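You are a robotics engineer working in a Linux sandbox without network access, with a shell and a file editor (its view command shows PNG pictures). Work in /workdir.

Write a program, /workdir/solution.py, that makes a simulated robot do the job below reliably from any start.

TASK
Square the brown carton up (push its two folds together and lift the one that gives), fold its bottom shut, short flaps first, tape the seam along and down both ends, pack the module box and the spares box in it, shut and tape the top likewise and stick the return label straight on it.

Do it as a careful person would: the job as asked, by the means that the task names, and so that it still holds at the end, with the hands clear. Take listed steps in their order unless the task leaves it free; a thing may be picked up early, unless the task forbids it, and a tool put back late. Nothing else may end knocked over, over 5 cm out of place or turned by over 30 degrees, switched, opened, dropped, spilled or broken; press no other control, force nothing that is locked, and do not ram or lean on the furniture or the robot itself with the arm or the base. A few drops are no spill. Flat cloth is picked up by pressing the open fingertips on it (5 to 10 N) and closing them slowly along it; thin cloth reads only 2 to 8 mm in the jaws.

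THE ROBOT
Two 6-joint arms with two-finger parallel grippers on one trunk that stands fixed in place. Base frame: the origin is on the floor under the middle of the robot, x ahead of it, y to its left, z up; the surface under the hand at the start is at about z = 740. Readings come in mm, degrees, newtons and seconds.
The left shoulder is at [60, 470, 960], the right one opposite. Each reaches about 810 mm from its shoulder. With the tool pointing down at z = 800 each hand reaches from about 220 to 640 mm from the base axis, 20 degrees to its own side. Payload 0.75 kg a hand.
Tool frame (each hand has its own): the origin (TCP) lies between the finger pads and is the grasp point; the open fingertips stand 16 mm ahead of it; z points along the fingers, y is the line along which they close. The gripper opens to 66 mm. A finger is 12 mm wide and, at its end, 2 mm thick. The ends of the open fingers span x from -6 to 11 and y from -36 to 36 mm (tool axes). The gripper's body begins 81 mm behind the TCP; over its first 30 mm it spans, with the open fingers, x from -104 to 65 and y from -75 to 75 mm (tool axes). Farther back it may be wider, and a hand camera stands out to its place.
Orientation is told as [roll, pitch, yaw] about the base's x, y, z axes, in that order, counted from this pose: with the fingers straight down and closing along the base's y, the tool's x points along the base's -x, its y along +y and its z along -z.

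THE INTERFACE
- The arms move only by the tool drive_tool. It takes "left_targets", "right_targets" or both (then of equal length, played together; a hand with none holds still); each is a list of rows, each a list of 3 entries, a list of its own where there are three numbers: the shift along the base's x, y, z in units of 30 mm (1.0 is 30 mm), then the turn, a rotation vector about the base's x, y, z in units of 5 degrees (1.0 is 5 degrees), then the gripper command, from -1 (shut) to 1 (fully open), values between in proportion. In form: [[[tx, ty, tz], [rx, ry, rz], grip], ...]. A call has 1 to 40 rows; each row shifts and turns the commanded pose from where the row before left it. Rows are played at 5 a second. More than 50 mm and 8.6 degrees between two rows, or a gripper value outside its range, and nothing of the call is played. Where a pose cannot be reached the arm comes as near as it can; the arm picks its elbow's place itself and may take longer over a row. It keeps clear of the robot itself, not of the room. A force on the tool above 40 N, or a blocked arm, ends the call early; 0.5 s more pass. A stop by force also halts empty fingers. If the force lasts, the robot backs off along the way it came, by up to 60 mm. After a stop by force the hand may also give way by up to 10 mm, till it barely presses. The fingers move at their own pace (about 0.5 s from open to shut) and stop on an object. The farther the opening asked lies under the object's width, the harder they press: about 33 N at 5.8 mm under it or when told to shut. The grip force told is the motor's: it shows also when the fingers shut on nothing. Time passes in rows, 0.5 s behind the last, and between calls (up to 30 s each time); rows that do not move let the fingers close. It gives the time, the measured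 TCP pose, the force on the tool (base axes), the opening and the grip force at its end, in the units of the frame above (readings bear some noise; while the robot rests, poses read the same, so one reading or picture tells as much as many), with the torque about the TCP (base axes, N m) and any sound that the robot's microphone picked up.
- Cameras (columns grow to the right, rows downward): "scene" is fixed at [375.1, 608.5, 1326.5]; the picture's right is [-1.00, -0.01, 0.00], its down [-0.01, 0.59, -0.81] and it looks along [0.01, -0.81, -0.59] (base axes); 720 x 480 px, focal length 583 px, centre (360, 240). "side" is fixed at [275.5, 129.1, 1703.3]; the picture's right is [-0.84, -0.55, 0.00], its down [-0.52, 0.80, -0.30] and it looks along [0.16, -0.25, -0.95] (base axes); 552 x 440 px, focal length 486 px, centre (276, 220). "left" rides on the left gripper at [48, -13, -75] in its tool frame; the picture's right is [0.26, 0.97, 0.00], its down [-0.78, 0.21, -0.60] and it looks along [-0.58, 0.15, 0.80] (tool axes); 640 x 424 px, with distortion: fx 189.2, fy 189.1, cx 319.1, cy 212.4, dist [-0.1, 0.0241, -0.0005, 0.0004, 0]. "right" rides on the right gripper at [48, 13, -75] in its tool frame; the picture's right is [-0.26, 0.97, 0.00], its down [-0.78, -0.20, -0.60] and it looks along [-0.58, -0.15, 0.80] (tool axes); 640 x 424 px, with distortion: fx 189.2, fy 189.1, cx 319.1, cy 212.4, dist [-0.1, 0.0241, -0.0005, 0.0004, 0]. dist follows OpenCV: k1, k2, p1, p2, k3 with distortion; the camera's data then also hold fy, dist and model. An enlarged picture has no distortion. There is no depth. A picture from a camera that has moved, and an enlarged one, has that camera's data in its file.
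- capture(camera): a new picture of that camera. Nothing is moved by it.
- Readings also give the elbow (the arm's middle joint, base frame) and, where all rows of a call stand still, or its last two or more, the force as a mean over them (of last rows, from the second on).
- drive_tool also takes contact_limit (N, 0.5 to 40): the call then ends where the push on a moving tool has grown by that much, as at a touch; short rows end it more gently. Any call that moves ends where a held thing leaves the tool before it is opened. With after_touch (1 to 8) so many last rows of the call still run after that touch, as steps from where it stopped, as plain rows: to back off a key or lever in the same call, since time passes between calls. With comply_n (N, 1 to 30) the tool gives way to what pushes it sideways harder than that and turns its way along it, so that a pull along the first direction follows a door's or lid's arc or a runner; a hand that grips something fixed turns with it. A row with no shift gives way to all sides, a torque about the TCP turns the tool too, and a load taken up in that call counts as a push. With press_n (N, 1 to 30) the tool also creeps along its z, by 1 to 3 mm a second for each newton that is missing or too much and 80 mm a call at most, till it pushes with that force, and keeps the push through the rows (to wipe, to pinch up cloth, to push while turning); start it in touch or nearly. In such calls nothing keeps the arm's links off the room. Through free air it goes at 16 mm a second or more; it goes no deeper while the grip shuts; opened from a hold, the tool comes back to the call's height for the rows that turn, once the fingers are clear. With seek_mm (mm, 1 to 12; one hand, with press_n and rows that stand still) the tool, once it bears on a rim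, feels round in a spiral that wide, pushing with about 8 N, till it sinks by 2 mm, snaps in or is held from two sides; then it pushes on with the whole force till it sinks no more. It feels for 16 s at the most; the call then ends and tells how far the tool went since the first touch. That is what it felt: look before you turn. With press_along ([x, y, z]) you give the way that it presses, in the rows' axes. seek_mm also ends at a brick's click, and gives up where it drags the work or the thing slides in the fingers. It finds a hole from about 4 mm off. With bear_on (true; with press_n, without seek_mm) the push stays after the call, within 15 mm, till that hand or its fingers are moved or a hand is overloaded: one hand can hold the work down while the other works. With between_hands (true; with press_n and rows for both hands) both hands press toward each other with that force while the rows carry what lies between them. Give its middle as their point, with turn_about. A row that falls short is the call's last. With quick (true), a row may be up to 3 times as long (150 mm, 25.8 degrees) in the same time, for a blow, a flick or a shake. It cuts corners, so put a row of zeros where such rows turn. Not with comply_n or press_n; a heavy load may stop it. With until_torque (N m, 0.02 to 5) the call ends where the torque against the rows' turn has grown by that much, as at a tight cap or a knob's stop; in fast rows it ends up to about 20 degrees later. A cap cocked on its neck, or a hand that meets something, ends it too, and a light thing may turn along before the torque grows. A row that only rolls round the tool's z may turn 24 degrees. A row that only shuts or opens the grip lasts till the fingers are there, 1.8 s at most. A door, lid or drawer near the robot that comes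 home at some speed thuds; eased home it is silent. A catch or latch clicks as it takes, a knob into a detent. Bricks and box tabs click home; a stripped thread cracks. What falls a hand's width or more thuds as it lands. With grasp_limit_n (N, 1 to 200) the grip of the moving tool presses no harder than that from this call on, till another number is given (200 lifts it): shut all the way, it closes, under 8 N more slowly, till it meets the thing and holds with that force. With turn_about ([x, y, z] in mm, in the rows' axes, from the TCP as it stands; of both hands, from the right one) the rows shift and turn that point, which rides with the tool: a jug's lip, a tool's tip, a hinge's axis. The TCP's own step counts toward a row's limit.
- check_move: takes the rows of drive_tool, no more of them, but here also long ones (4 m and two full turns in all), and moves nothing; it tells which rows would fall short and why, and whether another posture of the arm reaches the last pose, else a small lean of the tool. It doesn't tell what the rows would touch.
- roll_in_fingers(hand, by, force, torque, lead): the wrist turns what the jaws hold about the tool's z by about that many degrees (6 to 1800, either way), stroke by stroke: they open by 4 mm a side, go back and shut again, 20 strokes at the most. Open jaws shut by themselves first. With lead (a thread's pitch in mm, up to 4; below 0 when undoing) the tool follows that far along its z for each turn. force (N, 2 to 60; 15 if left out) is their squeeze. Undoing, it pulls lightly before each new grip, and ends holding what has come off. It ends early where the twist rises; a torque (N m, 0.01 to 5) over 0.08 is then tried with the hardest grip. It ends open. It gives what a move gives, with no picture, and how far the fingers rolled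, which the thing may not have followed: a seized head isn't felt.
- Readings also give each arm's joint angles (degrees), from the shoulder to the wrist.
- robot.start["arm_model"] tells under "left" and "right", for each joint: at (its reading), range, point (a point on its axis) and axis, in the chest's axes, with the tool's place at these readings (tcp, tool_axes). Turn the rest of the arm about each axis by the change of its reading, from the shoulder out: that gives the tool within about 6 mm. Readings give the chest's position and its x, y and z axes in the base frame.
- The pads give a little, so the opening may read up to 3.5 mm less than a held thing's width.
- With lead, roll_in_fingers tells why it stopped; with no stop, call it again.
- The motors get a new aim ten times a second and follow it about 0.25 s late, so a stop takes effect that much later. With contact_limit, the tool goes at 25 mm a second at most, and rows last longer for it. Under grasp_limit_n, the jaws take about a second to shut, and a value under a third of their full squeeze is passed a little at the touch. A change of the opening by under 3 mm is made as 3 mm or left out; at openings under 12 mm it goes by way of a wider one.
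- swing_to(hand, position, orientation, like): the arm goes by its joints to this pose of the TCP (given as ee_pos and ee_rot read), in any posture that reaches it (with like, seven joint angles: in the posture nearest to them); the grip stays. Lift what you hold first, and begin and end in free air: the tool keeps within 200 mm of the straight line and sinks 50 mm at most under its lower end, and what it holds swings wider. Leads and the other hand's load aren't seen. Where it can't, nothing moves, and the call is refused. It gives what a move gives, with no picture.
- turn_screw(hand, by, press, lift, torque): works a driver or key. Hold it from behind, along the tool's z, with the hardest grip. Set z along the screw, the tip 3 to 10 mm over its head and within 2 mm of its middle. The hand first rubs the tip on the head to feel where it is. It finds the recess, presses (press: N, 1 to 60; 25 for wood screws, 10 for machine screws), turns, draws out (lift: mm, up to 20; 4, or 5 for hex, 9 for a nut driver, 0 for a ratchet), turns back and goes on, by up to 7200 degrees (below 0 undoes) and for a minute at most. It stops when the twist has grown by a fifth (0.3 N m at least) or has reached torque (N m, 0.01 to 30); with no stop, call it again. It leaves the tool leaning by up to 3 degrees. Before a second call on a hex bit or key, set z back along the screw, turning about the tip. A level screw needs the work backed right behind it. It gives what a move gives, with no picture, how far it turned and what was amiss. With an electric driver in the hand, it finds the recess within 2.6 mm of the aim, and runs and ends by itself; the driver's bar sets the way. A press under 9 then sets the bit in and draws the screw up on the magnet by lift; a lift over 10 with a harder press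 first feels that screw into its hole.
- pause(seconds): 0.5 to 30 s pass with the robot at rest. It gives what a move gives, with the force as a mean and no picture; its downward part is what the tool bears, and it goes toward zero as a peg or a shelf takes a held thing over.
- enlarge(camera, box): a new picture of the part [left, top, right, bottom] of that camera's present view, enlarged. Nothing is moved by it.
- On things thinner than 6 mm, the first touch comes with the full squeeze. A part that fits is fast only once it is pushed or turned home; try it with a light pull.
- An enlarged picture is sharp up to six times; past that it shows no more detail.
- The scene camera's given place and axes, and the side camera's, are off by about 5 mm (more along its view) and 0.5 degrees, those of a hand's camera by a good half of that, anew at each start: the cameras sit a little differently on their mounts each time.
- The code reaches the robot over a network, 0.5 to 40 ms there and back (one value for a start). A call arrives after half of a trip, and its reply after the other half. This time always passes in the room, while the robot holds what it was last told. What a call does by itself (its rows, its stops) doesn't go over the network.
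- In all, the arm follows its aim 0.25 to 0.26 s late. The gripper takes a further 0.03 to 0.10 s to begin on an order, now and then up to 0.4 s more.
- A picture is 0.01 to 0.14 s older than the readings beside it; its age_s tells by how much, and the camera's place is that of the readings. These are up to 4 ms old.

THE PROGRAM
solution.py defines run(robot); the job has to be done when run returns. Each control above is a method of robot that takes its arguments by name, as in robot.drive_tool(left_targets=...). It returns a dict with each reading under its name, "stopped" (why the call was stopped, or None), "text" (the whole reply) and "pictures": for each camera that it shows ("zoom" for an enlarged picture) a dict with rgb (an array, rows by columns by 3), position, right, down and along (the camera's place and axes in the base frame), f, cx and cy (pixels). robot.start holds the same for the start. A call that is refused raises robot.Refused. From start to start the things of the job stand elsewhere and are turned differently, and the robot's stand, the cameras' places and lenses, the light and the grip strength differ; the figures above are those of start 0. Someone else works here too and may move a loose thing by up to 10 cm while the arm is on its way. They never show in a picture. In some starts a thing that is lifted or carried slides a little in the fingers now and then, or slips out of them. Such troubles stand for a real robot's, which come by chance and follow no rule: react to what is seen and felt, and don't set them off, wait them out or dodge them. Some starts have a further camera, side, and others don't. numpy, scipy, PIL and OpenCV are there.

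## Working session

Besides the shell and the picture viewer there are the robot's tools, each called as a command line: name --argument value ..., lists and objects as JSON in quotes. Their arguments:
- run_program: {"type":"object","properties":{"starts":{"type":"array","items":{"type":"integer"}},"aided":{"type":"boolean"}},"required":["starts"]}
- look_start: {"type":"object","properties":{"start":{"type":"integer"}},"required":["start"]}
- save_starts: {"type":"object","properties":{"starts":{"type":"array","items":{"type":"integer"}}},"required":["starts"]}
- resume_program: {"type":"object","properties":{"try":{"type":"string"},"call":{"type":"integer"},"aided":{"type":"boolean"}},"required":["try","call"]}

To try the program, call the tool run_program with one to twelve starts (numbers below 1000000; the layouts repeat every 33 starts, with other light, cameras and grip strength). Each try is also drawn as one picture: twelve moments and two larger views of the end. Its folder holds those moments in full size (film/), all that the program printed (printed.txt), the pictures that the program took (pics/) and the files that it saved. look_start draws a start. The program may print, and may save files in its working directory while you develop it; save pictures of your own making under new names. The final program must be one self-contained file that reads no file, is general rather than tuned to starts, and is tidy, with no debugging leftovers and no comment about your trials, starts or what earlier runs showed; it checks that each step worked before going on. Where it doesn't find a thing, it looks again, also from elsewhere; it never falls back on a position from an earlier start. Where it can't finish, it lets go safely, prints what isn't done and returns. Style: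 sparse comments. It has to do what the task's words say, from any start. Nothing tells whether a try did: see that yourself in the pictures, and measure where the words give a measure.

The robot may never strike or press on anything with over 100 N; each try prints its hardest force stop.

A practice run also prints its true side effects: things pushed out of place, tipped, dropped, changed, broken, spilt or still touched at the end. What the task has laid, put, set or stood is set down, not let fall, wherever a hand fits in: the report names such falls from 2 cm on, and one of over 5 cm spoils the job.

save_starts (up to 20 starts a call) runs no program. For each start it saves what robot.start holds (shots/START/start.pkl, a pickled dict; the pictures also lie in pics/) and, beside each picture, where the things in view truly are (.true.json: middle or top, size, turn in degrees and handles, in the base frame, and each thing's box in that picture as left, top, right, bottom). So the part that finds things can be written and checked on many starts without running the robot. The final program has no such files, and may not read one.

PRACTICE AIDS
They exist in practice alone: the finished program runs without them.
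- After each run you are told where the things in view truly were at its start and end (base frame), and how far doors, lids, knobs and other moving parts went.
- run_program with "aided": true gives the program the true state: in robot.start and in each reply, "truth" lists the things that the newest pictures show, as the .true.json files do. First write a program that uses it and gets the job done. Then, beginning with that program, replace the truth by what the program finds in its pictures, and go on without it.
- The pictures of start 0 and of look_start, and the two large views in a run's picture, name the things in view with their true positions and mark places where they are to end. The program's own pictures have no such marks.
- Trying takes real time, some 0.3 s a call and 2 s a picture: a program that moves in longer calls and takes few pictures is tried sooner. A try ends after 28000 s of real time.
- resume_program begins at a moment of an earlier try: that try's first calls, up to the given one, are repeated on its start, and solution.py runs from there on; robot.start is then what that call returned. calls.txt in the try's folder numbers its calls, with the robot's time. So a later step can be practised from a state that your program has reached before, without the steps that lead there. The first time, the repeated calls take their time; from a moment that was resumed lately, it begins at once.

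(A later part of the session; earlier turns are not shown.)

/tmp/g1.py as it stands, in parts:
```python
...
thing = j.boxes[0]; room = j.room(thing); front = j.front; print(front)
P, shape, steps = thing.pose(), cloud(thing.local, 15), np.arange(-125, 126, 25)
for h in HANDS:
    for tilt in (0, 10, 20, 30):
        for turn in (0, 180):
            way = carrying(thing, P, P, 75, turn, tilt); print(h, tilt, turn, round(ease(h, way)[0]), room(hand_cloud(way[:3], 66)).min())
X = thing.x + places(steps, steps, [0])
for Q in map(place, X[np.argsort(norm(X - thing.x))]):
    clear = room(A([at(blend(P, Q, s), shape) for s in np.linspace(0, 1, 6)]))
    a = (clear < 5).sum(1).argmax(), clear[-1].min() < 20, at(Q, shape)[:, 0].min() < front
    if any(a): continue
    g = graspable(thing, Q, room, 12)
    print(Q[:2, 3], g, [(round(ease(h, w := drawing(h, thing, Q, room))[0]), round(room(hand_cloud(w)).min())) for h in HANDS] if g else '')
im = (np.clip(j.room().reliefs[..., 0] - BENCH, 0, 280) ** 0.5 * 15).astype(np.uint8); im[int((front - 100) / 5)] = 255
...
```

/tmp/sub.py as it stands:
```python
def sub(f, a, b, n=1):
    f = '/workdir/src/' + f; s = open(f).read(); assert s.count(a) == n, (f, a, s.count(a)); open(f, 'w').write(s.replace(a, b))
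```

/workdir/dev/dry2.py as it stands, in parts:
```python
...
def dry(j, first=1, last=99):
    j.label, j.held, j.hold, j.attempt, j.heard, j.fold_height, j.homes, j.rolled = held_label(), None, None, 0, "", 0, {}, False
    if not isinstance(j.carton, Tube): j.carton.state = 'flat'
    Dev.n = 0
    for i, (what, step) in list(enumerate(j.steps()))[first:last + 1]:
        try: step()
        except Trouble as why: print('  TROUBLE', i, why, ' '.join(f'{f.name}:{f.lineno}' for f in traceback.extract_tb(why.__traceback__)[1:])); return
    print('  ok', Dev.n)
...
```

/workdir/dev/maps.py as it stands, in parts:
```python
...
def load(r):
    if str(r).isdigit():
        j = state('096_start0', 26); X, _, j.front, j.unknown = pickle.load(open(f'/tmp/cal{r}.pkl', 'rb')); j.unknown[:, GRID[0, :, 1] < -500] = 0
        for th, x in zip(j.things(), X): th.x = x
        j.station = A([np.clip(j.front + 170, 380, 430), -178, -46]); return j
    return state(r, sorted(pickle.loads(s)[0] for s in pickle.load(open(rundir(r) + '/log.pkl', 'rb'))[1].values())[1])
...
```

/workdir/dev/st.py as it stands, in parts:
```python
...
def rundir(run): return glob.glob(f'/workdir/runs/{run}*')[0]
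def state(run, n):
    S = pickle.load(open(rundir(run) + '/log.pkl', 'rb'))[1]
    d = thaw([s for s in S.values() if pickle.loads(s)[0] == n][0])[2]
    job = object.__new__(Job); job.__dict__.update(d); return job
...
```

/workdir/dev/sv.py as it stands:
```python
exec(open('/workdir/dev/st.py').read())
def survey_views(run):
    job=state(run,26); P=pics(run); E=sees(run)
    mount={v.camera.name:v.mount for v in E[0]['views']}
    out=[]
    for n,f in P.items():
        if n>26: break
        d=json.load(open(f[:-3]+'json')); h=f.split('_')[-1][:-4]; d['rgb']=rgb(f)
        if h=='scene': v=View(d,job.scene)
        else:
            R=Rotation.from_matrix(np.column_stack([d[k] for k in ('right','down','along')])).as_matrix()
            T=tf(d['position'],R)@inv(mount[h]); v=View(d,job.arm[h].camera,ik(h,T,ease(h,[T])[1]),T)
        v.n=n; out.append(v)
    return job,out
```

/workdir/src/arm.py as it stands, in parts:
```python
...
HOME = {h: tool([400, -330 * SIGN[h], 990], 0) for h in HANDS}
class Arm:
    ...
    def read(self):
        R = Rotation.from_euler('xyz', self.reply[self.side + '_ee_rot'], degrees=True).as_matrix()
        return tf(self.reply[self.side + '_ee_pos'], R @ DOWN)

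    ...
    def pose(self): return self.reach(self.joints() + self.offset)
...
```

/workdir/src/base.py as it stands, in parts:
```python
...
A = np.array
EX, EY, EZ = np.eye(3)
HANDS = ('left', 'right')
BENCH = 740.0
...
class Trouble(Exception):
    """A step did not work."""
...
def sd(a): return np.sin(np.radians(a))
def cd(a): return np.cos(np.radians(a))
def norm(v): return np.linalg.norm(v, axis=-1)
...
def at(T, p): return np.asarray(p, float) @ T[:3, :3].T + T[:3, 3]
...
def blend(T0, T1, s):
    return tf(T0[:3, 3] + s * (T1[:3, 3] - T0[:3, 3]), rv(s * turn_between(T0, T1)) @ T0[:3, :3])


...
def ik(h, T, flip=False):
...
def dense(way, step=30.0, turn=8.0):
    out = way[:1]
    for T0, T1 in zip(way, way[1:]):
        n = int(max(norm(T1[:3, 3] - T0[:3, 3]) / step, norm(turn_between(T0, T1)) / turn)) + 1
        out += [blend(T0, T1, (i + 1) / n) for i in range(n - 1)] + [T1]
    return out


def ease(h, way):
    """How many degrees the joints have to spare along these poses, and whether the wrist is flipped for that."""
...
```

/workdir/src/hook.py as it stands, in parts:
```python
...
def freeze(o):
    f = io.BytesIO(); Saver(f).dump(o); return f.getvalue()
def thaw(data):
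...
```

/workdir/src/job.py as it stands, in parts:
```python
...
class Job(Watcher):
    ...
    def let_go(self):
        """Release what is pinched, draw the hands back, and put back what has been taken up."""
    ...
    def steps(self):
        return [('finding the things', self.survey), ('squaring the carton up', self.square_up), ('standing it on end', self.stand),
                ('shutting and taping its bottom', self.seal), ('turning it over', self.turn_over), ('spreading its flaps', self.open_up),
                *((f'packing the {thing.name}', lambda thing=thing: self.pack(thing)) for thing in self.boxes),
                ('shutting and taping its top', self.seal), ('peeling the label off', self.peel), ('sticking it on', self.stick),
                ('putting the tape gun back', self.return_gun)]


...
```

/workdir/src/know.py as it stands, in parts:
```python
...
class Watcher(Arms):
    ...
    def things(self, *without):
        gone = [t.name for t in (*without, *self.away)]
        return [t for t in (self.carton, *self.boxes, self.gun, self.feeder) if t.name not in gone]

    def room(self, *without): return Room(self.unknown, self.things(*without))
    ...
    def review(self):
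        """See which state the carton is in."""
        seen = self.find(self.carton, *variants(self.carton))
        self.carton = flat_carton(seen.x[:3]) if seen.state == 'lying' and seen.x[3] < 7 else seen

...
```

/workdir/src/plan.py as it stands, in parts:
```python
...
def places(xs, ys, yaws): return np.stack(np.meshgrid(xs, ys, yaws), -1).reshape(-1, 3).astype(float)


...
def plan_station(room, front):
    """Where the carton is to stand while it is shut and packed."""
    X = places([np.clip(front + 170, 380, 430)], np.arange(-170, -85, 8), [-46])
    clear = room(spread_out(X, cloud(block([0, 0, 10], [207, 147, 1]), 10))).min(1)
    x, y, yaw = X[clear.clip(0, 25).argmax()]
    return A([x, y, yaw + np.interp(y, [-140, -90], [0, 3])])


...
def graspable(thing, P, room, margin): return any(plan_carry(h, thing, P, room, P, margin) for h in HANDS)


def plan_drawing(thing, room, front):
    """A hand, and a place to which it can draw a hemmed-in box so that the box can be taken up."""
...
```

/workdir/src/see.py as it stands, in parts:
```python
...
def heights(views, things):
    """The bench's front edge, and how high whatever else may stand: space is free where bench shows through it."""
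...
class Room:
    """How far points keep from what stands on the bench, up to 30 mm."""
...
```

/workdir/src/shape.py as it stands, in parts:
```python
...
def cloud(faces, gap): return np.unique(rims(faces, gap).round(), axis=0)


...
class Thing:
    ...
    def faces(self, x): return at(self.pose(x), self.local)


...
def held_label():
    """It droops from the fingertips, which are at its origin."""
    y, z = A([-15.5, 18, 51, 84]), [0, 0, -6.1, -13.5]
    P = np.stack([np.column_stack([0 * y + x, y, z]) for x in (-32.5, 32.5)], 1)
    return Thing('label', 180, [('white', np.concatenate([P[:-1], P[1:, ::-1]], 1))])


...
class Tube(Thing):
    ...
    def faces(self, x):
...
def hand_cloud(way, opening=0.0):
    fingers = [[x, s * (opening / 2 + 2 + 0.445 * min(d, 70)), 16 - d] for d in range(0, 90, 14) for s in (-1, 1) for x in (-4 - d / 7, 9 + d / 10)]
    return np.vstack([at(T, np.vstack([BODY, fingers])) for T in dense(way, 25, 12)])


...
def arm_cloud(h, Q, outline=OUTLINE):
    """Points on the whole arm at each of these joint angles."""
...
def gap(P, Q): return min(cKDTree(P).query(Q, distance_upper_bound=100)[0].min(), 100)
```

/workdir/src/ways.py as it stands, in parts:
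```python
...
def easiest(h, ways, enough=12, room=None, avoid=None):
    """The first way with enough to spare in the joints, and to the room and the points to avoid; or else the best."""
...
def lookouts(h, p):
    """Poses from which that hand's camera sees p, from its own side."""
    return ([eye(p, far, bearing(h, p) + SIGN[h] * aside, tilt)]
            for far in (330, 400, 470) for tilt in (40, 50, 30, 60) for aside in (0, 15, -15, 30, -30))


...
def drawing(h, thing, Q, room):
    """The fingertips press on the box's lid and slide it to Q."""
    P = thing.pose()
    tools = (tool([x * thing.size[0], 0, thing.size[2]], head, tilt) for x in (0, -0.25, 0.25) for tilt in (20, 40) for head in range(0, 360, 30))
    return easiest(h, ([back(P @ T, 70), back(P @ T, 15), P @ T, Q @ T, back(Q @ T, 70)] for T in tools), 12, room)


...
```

View /tmp/o.png

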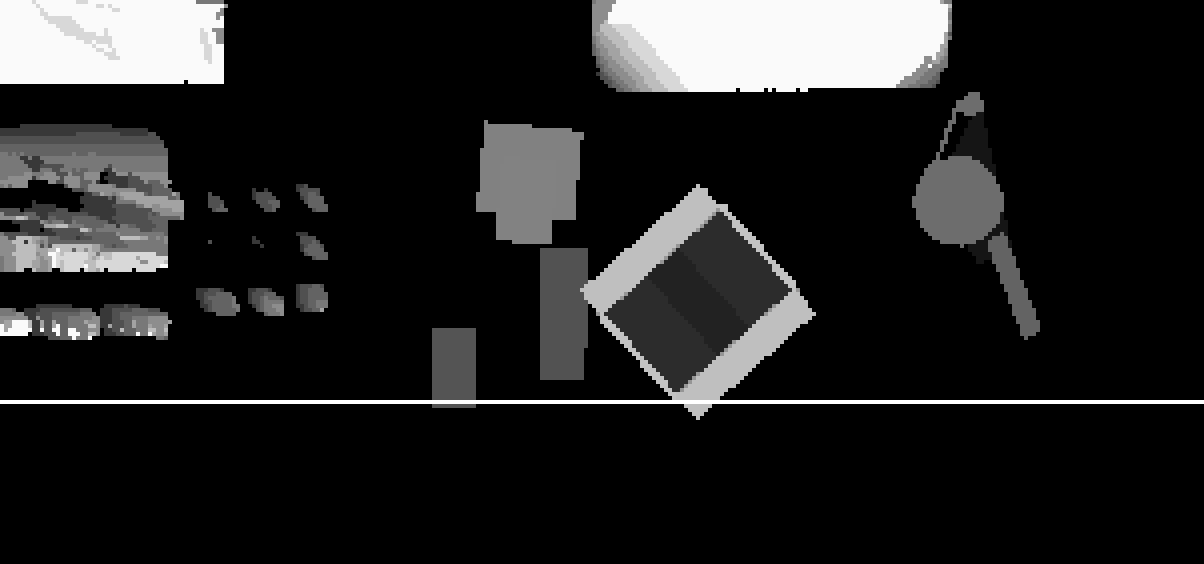

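```bash
cd /workdir; cat > dev/mc0.py <<'E'
# states of every layout before steps 1, 4 and 6, for displacement tests
import sys
args = sys.argv[1:]; __name__ = 'x'
exec(open('/workdir/dev/dry2.py').read())
import io, contextlib, os
runs = open('/tmp/lay.txt').read().split(); os.makedirs('/workdir/dev/mc', exist_ok=True)
def snap(j, name):
    d = {k: v for k, v in j.__dict__.items() if k != 'robot'}
    open(f'/workdir/dev/mc/{name}.pkl', 'wb').write(freeze(d))
for k in map(int, args):
    r = runs[k]
    j = state(r, sorted(pickle.loads(s)[0] for s in pickle.load(open(rundir(r) + '/log.pkl', 'rb'))[1].values())[1])
    try: j2, V = survey_views(r); j.front, j.unknown = heights(V, j2.things())
    except Exception as e: pass
    j.away = []; j.attempt = 0; j.station = plan_station(j.room(j.carton, *j.boxes), j.front)
    f = io.StringIO()
    with contextlib.redirect_stdout(f):
        dry(j, 1, 0); snap(j, f'{k}_1'); dry(j, 1, 3); snap(j, f'{k}_4'); dry(j, 4, 5); snap(j, f'{k}_6')
    print(k, f.getvalue().count('ok'), flush=True)
E
grep -n "def freeze\|def thaw" -A6 src/hook.py dev/st.py | head -30; (python3 dev/mc0.py $(seq 0 2 32) > /tmp/m1.txt 2>&1 &); timeout 560 python3 dev/mc0.py $(seq 1 2 31) | tr '\n' ';'; cat /tmp/m1.txt | tr '\n' ';'
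```

```text
src/hook.py:108:def freeze(o):
src/hook.py-109-    f = io.BytesIO(); Saver(f).dump(o); return f.getvalue()
src/hook.py:110:def thaw(data):
src/hook.py-111-    import types
src/hook.py-112-    memo = {}
src/hook.py-113-    def fix(o):
src/hook.py-114-        if isinstance(o, types.SimpleNamespace):
src/hook.py-115-            if id(o) not in memo:
src/hook.py-116-                n = memo[id(o)] = object.__new__(globals()[o.cls]); n.__dict__.update({k: fix(v) for k, v in o.__dict__.items() if k != 'cls'})
1 3;3 3;5 3;7 3;9 3;11 3;13 3;15 3;17 3;19 3;21 3;23 3;25 3;27 3;29 3;31 3;0 3;2 3;4 3;6 3;8 3;10 3;12 3;14 3;16 3;18 3;20 3;22 3;24 3;
```

```bash
cd /workdir; cat > dev/mc.py <<'E'
# python3 dev/mc.py first last what seed n : displaces a thing at a random look before a touch, and runs the steps dry
import sys
args = sys.argv[1:]; __name__ = 'x'
exec(open('/workdir/dev/dry2.py').read())
import io, contextlib
def base_of(t):
    P = cloud(t.faces(t.x), 10); return P[P[:, 2] < BENCH + 33]
def displace(j, t, rng):
    old = t.x.copy()
    for _ in range(200):
        a = rng.uniform(0, 360); t.x = old.copy(); t.x[:3] += np.r_[rng.uniform(30, 100) * A([cd(a), sd(a)]), rng.uniform(-15, 15)]
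        P = base_of(t); Q = np.vstack([base_of(o) for o in j.things(t)])
        if P[:, 0].min() > j.front - 25 and gap(P * [1, 1, 0], Q * [1, 1, 0]) > 8 and Room(j.unknown, [])(P * [1, 1, 0] + (BENCH + 3) * EZ).min() > 3 and Room(0 * j.unknown, [t])(Q * [1, 1, 0] + (BENCH + 1) * EZ).min() > 0: return True
    t.x = old
def trial(k, first, last, what, seed):
    rng = np.random.default_rng([k, seed])
    j = object.__new__(Job); j.__dict__.update(thaw(open(f'/workdir/dev/mc/{k}_{first}.pkl', 'rb').read()))
    left, note = [int(rng.integers(0, 3))], []
    def confirm(self, t):
        if what in t.name:
            left[0] -= 1
            if left[0] == -1 and displace(self, t, rng): note.append((t.name, t.x[:3].round())); raise Trouble('moved')
    Watcher.confirm = confirm
    f = io.StringIO(); out = []
    with contextlib.redirect_stdout(f):
        for i, (name, step) in list(enumerate(j.steps()))[first:last + 1]:
            for j.attempt in range(8):
                try:
                    if j.attempt: j.let_go(); j.review()
                    step(); break
                except Trouble as why: out.append(f'{i}:{why}')
            else: return 'FAIL', note, out[-2:], j
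    return 'ok', note, out[1:], f.getvalue().count('carry')
if len(args) > 4:
    first, last, what = int(args[0]), int(args[1]), args[2]
    for seed in range(int(args[3]), int(args[3]) + int(args[4])):
        for k in (map(int, args[5:]) if args[5:] else range(33)):
            t0 = time.time(); r = trial(k, first, last, what, seed)
            print(k, seed, *r[:3], r[3] if r[0] == 'ok' else '', round(time.time() - t0), flush=True)
E
cat /tmp/m1.txt | tail -3; sleep 20; (timeout 500 python3 dev/mc.py 6 7 box 0 2 > /tmp/m1.txt 2>&1 &); timeout 500 python3 dev/mc.py 6 7 box 2 2 > /tmp/m2.txt 2>&1; cat /tmp/m1.txt /tmp/m2.txt | grep -c ok;  cat /tmp/m1.txt /tmp/m2.txt | grep -v " ok .* \[\] " | cut -c1-220
```

```text
20 3
22 3
24 3
131
6 2 FAIL [('module box', array([318.,  25., 189.]))] ['6:the module box is hemmed in', '6:the module box is hemmed in']  4
```

```bash
cd /workdir/src; PYTHONPATH=/tmp python3 - <<'E'
from sub import sub
sub('plan.py', '''    P, shape, steps = thing.pose(), cloud(thing.local, 15), np.arange(-125, 126, 25)
    X = thing.x + places(steps, steps, [0])
    for Q in map(place, X[np.argsort(norm(X - thing.x))]):
        clear = room(A([at(blend(P, Q, s), shape) for s in np.linspace(0, 1, 6)]))
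        if (clear < 5).sum(1).argmax() or clear[-1].min() < 20 or at(Q, shape)[:, 0].min() < front or not graspable(thing, Q, room, 12):
            continue
        for h in HANDS:
            way = drawing(h, thing, Q, room)
            if ease(h, way)[0] > 5 and room(hand_cloud(way)).min() >= 10:
                return h, Q
    raise Trouble(f'the {thing.name} is hemmed in')
''', '''    P, shape, steps = thing.pose(), cloud(thing.local, 15), np.arange(-140, 141, 20)
    X = thing.x + places(steps, steps, [0])
    for slack in (0, 5):
        for Q in map(place, X[np.argsort(norm(X - thing.x))][1:]):
            clear = room(A([at(blend(P, Q, s), shape) for s in np.linspace(0, 1, 6)]))
            on_bench = at(Q, shape)[:, 0].min() > front - 5 * slack and Q[0, 3] > front + 25
            if (clear < 5).sum(1).argmax() or clear[-1].min() < 20 - 2 * slack or not on_bench or not graspable(thing, Q, room, 12 - slack):
                continue
            for h in HANDS:
                way = drawing(h, thing, Q, room)
                if ease(h, way)[0] > 5 and room(hand_cloud(way)).min() >= 10 - slack:
                    return h, Q
    raise Trouble(f'the {thing.name} is hemmed in')
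''')
E
cd ..; cat >> /tmp/g1.py <<'E'
j.label, j.held, j.hold, j.attempt, j.heard, j.fold_height, j.homes, j.rolled = held_label(), None, None, 0, "", 0, {}, False
t0 = time.time(); print(plan_drawing(thing, room, front), time.time() - t0)
dry(j, 6, 7)
E
python3 /tmp/g1.py | tail -12; python3 dev/mc.py 6 7 box 2 1 6
```

```text
right 30 180 -99 0.0
[387.  23.] False 
[387.  48.] False 
('left', array([[  1.,   0.,   0., 392.],
       [ -0.,   1.,   0.,  38.],
       [  0.,   0.,   1., 740.],
       [  0.,   0.,   0.,   1.]])) 0.0737760066986084
  carry left module box [375.  30.]
  carry right module box [ 425. -170.]
  carry left spares box [330.  15.]
  carry right spares box [ 425. -170.]
  ok 76
6 2 ok [('module box', array([318.,  25., 189.]))] [] 5 2
```

```bash
cd /workdir; (timeout 570 python3 dev/mc.py 1 3 carton 0 2 > /tmp/m1.txt 2>&1 &); timeout 570 python3 dev/mc.py 4 8 carton 0 2 > /tmp/m2.txt 2>&1; for f in /tmp/m1.txt /tmp/m2.txt; do grep -c ok $f; grep -v " ok .* \[\] " $f | cut -c1-220; done
```

```text
48
66
```

```bash
cd /workdir; sed -i 's/left, note = \[int(rng.integers(0, 3))\], \[\]/left, note = [int(rng.integers(0, 3 if what in ("box", "carton") else 1))], []/' dev/mc.py; (timeout 570 python3 dev/mc.py 6 11 gun 0 2 > /tmp/m1.txt 2>&1 &); timeout 570 python3 dev/mc.py 1 4 box 0 2 > /tmp/m2.txt 2>&1; for f in /tmp/m1.txt /tmp/m2.txt; do grep -c ok $f; grep -v " ok .* \[\] " $f | cut -c1-220; done
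```

```text
22
62grep: /tmp/m1.txt: binary file matches
```

```bash
cd /workdir; sleep 5; grep -a -c ok /tmp/m1.txt; grep -a -v " ok .* \[\] " /tmp/m1.txt | tr -d '\0' | cut -c1-250; head -5 /tmp/m1.txt | tr -d '\0'; ps aux | grep mc.py | head -3
```

```text
22
Traceback (most recent call last):
  File "/workdir/dev/mc.py", line 38, in <module>
    t0 = time.time(); r = trial(k, first, last, what, seed)
                          ~~~~~^^^^^^^^^^^^^^^^^^^^^^^^^^^^
  File "/workdir/dev/mc.py", line 30, in trial
    step(); break
    ~~~~^^
  File "<string>", line 352, in return_gun
  File "<string>", line 89, in find
  File "<string>", line 191, in swept
  File "<string>", line 187, in arm_cloud
ValueError: need at least one array to concatenate
0 0 ok [('tape gun', array([ 410., -564.,   -3.]))] [] 4 6
1 0 ok [('tape gun', array([ 550., -482.,   -2.]))] [] 4 6
2 0 ok [('tape gun', array([ 491., -432.,   32.]))] [] 4 6
3 0 ok [('tape gun', array([ 481., -474.,   15.]))] [] 4 6
4 0 ok [('tape gun', array([ 566., -581.,   18.]))] [] 4 6
agent    26655  0.0  0.0   4320  2620 ?        S    23:12   0:00 grep mc.py
```

```bash
cd /workdir; grep -n "def swept" -A10 src/shape.py; grep -n "def gap" -A5 src/*.py; grep -n "def bearing\|def eye" -A6 src/*.py; grep -n "lookout\|stand_by" src/*.py | grep -v hook; tr -d '\0' < /tmp/m1.txt | grep -a " ok " | tail -3
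```

```text
190:def swept(h, way, outline=OUTLINE):
191-    return arm_cloud(h, [q for q in (ik(h, T) for T in dense(way, 40, 15)) if q is not None], outline)
192-
193-
194-def gap(P, Q): return min(cKDTree(P).query(Q, distance_upper_bound=100)[0].min(), 100)
src/shape.py:194:def gap(P, Q): return min(cKDTree(P).query(Q, distance_upper_bound=100)[0].min(), 100)
src/base.py:66:def eye(p, dist, head, tilt, roll=0.0):
src/base.py-67-    """The tool pose whose camera sees p clear of the fingers, from that distance and direction."""
src/base.py-68-    R = rz(head) @ ry(-tilt) @ rz(roll) @ DOWN
src/base.py-69-    S = R @ ry(10)
src/base.py-70-    return tf(A(p, float) - dist * R[:, 2] - S @ [48, 0, -75], S)
src/base.py-71-
src/base.py-72-
--
src/ways.py:4:def bearing(h, p): return np.degrees(np.arctan2(*(A(p)[:2] - SHOULDER[h][:2])[::-1]))
src/ways.py-5-def spare(ways): return min(ease(h, way)[0] for h, way in ways.items())
src/ways.py-6-
src/ways.py-7-
src/ways.py-8-def easiest(h, ways, enough=12, room=None, avoid=None):
src/ways.py-9-    """The first way with enough to spare in the joints, and to the room and the points to avoid; or else the best."""
src/ways.py-10-    best = -999, None
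src/job.py:321:        self.stand_by('right', tube)
src/know.py:77:    def lookout(self, h, thing, avoid=None):
src/know.py:78:        return easiest(h, lookouts(h, thing.faces(thing.x).mean((0, 1))), 12 + 3 * self.attempt, self.room(), avoid)
src/know.py:80:    def stand_by(self, h, thing, way=()):
src/know.py:83:        self.enter(**{h: self.lookout(h, thing, swept(busy.side, way or [busy.goal], busy.outline))})
src/know.py:88:        first = self.lookout(h, thing)
src/know.py:89:        self.enter(**{h: first, other(h): self.lookout(other(h), thing, swept(h, first))})
src/know.py:115:                taken[idle] = self.lookout(idle, thing, swept(busy.side, ways[busy.side], busy.outline))
src/ways.py:83:def lookouts(h, p):
30 1 ok [('carton', array([ 441., -110.,  -33.]))] [] 1 5
31 1 ok [('carton', array([ 421., -275., -112.]))] [] 1 5
32 1 ok [('carton', array([ 443., -164.,  -36.]))] [] 1 6
```

```bash
cd /workdir/src; PYTHONPATH=/tmp python3 - <<'E'
from sub import sub
sub('shape.py', '''    return arm_cloud(h, [q for q in (ik(h, T) for T in dense(way, 40, 15)) if q is not None], outline)
''', '''    Q = [q for q in (ik(h, T) for T in dense(way, 40, 15)) if q is not None]
    if not Q:
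        raise Trouble(f'the {h} arm cannot get there')
    return arm_cloud(h, Q, outline)
''')
sub('know.py', '''        return easiest(h, lookouts(h, thing.faces(thing.x).mean((0, 1))), 12 + 3 * self.attempt, self.room(), avoid)
''', '''        way = easiest(h, lookouts(h, thing.faces(thing.x).mean((0, 1))), 12 + 3 * self.attempt, self.room(), avoid)
        return way if ease(h, way)[0] > 1 else [HOME[h]]
''')
sub('job.py', '''            except Trouble as why:
                print(f'Trouble with {what}: {why}')
        else:
            with suppress(Trouble):
''', '''            except (Trouble, ValueError) as why:
                print(f'Trouble with {what}: {why}')
        else:
            with suppress(Trouble, ValueError):
''')
E
cd ..; pkill -f mc.py; (timeout 570 python3 dev/mc.py 6 11 gun 0 3 > /tmp/m3.txt 2>&1 &); timeout 570 python3 dev/mc.py 1 3 gun 0 2 > /tmp/m4.txt 2>&1; for f in /tmp/m3.txt /tmp/m4.txt; do grep -c ok $f; grep -v " ok .* \[\] " $f | cut -c1-220; done
```

```text
84
66
```

```bash
cd /workdir; src/build.sh base.py view.py shape.py see.py arm.py ways.py plan.py know.py job.py; cp solution.py keep/final_v4.py; python3 -c "import solution"; (timeout 1500 python3 dev/mc.py 6 10 feeder 0 2 > /tmp/m3.txt 2>&1 &)
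```

```text
(no output)
```

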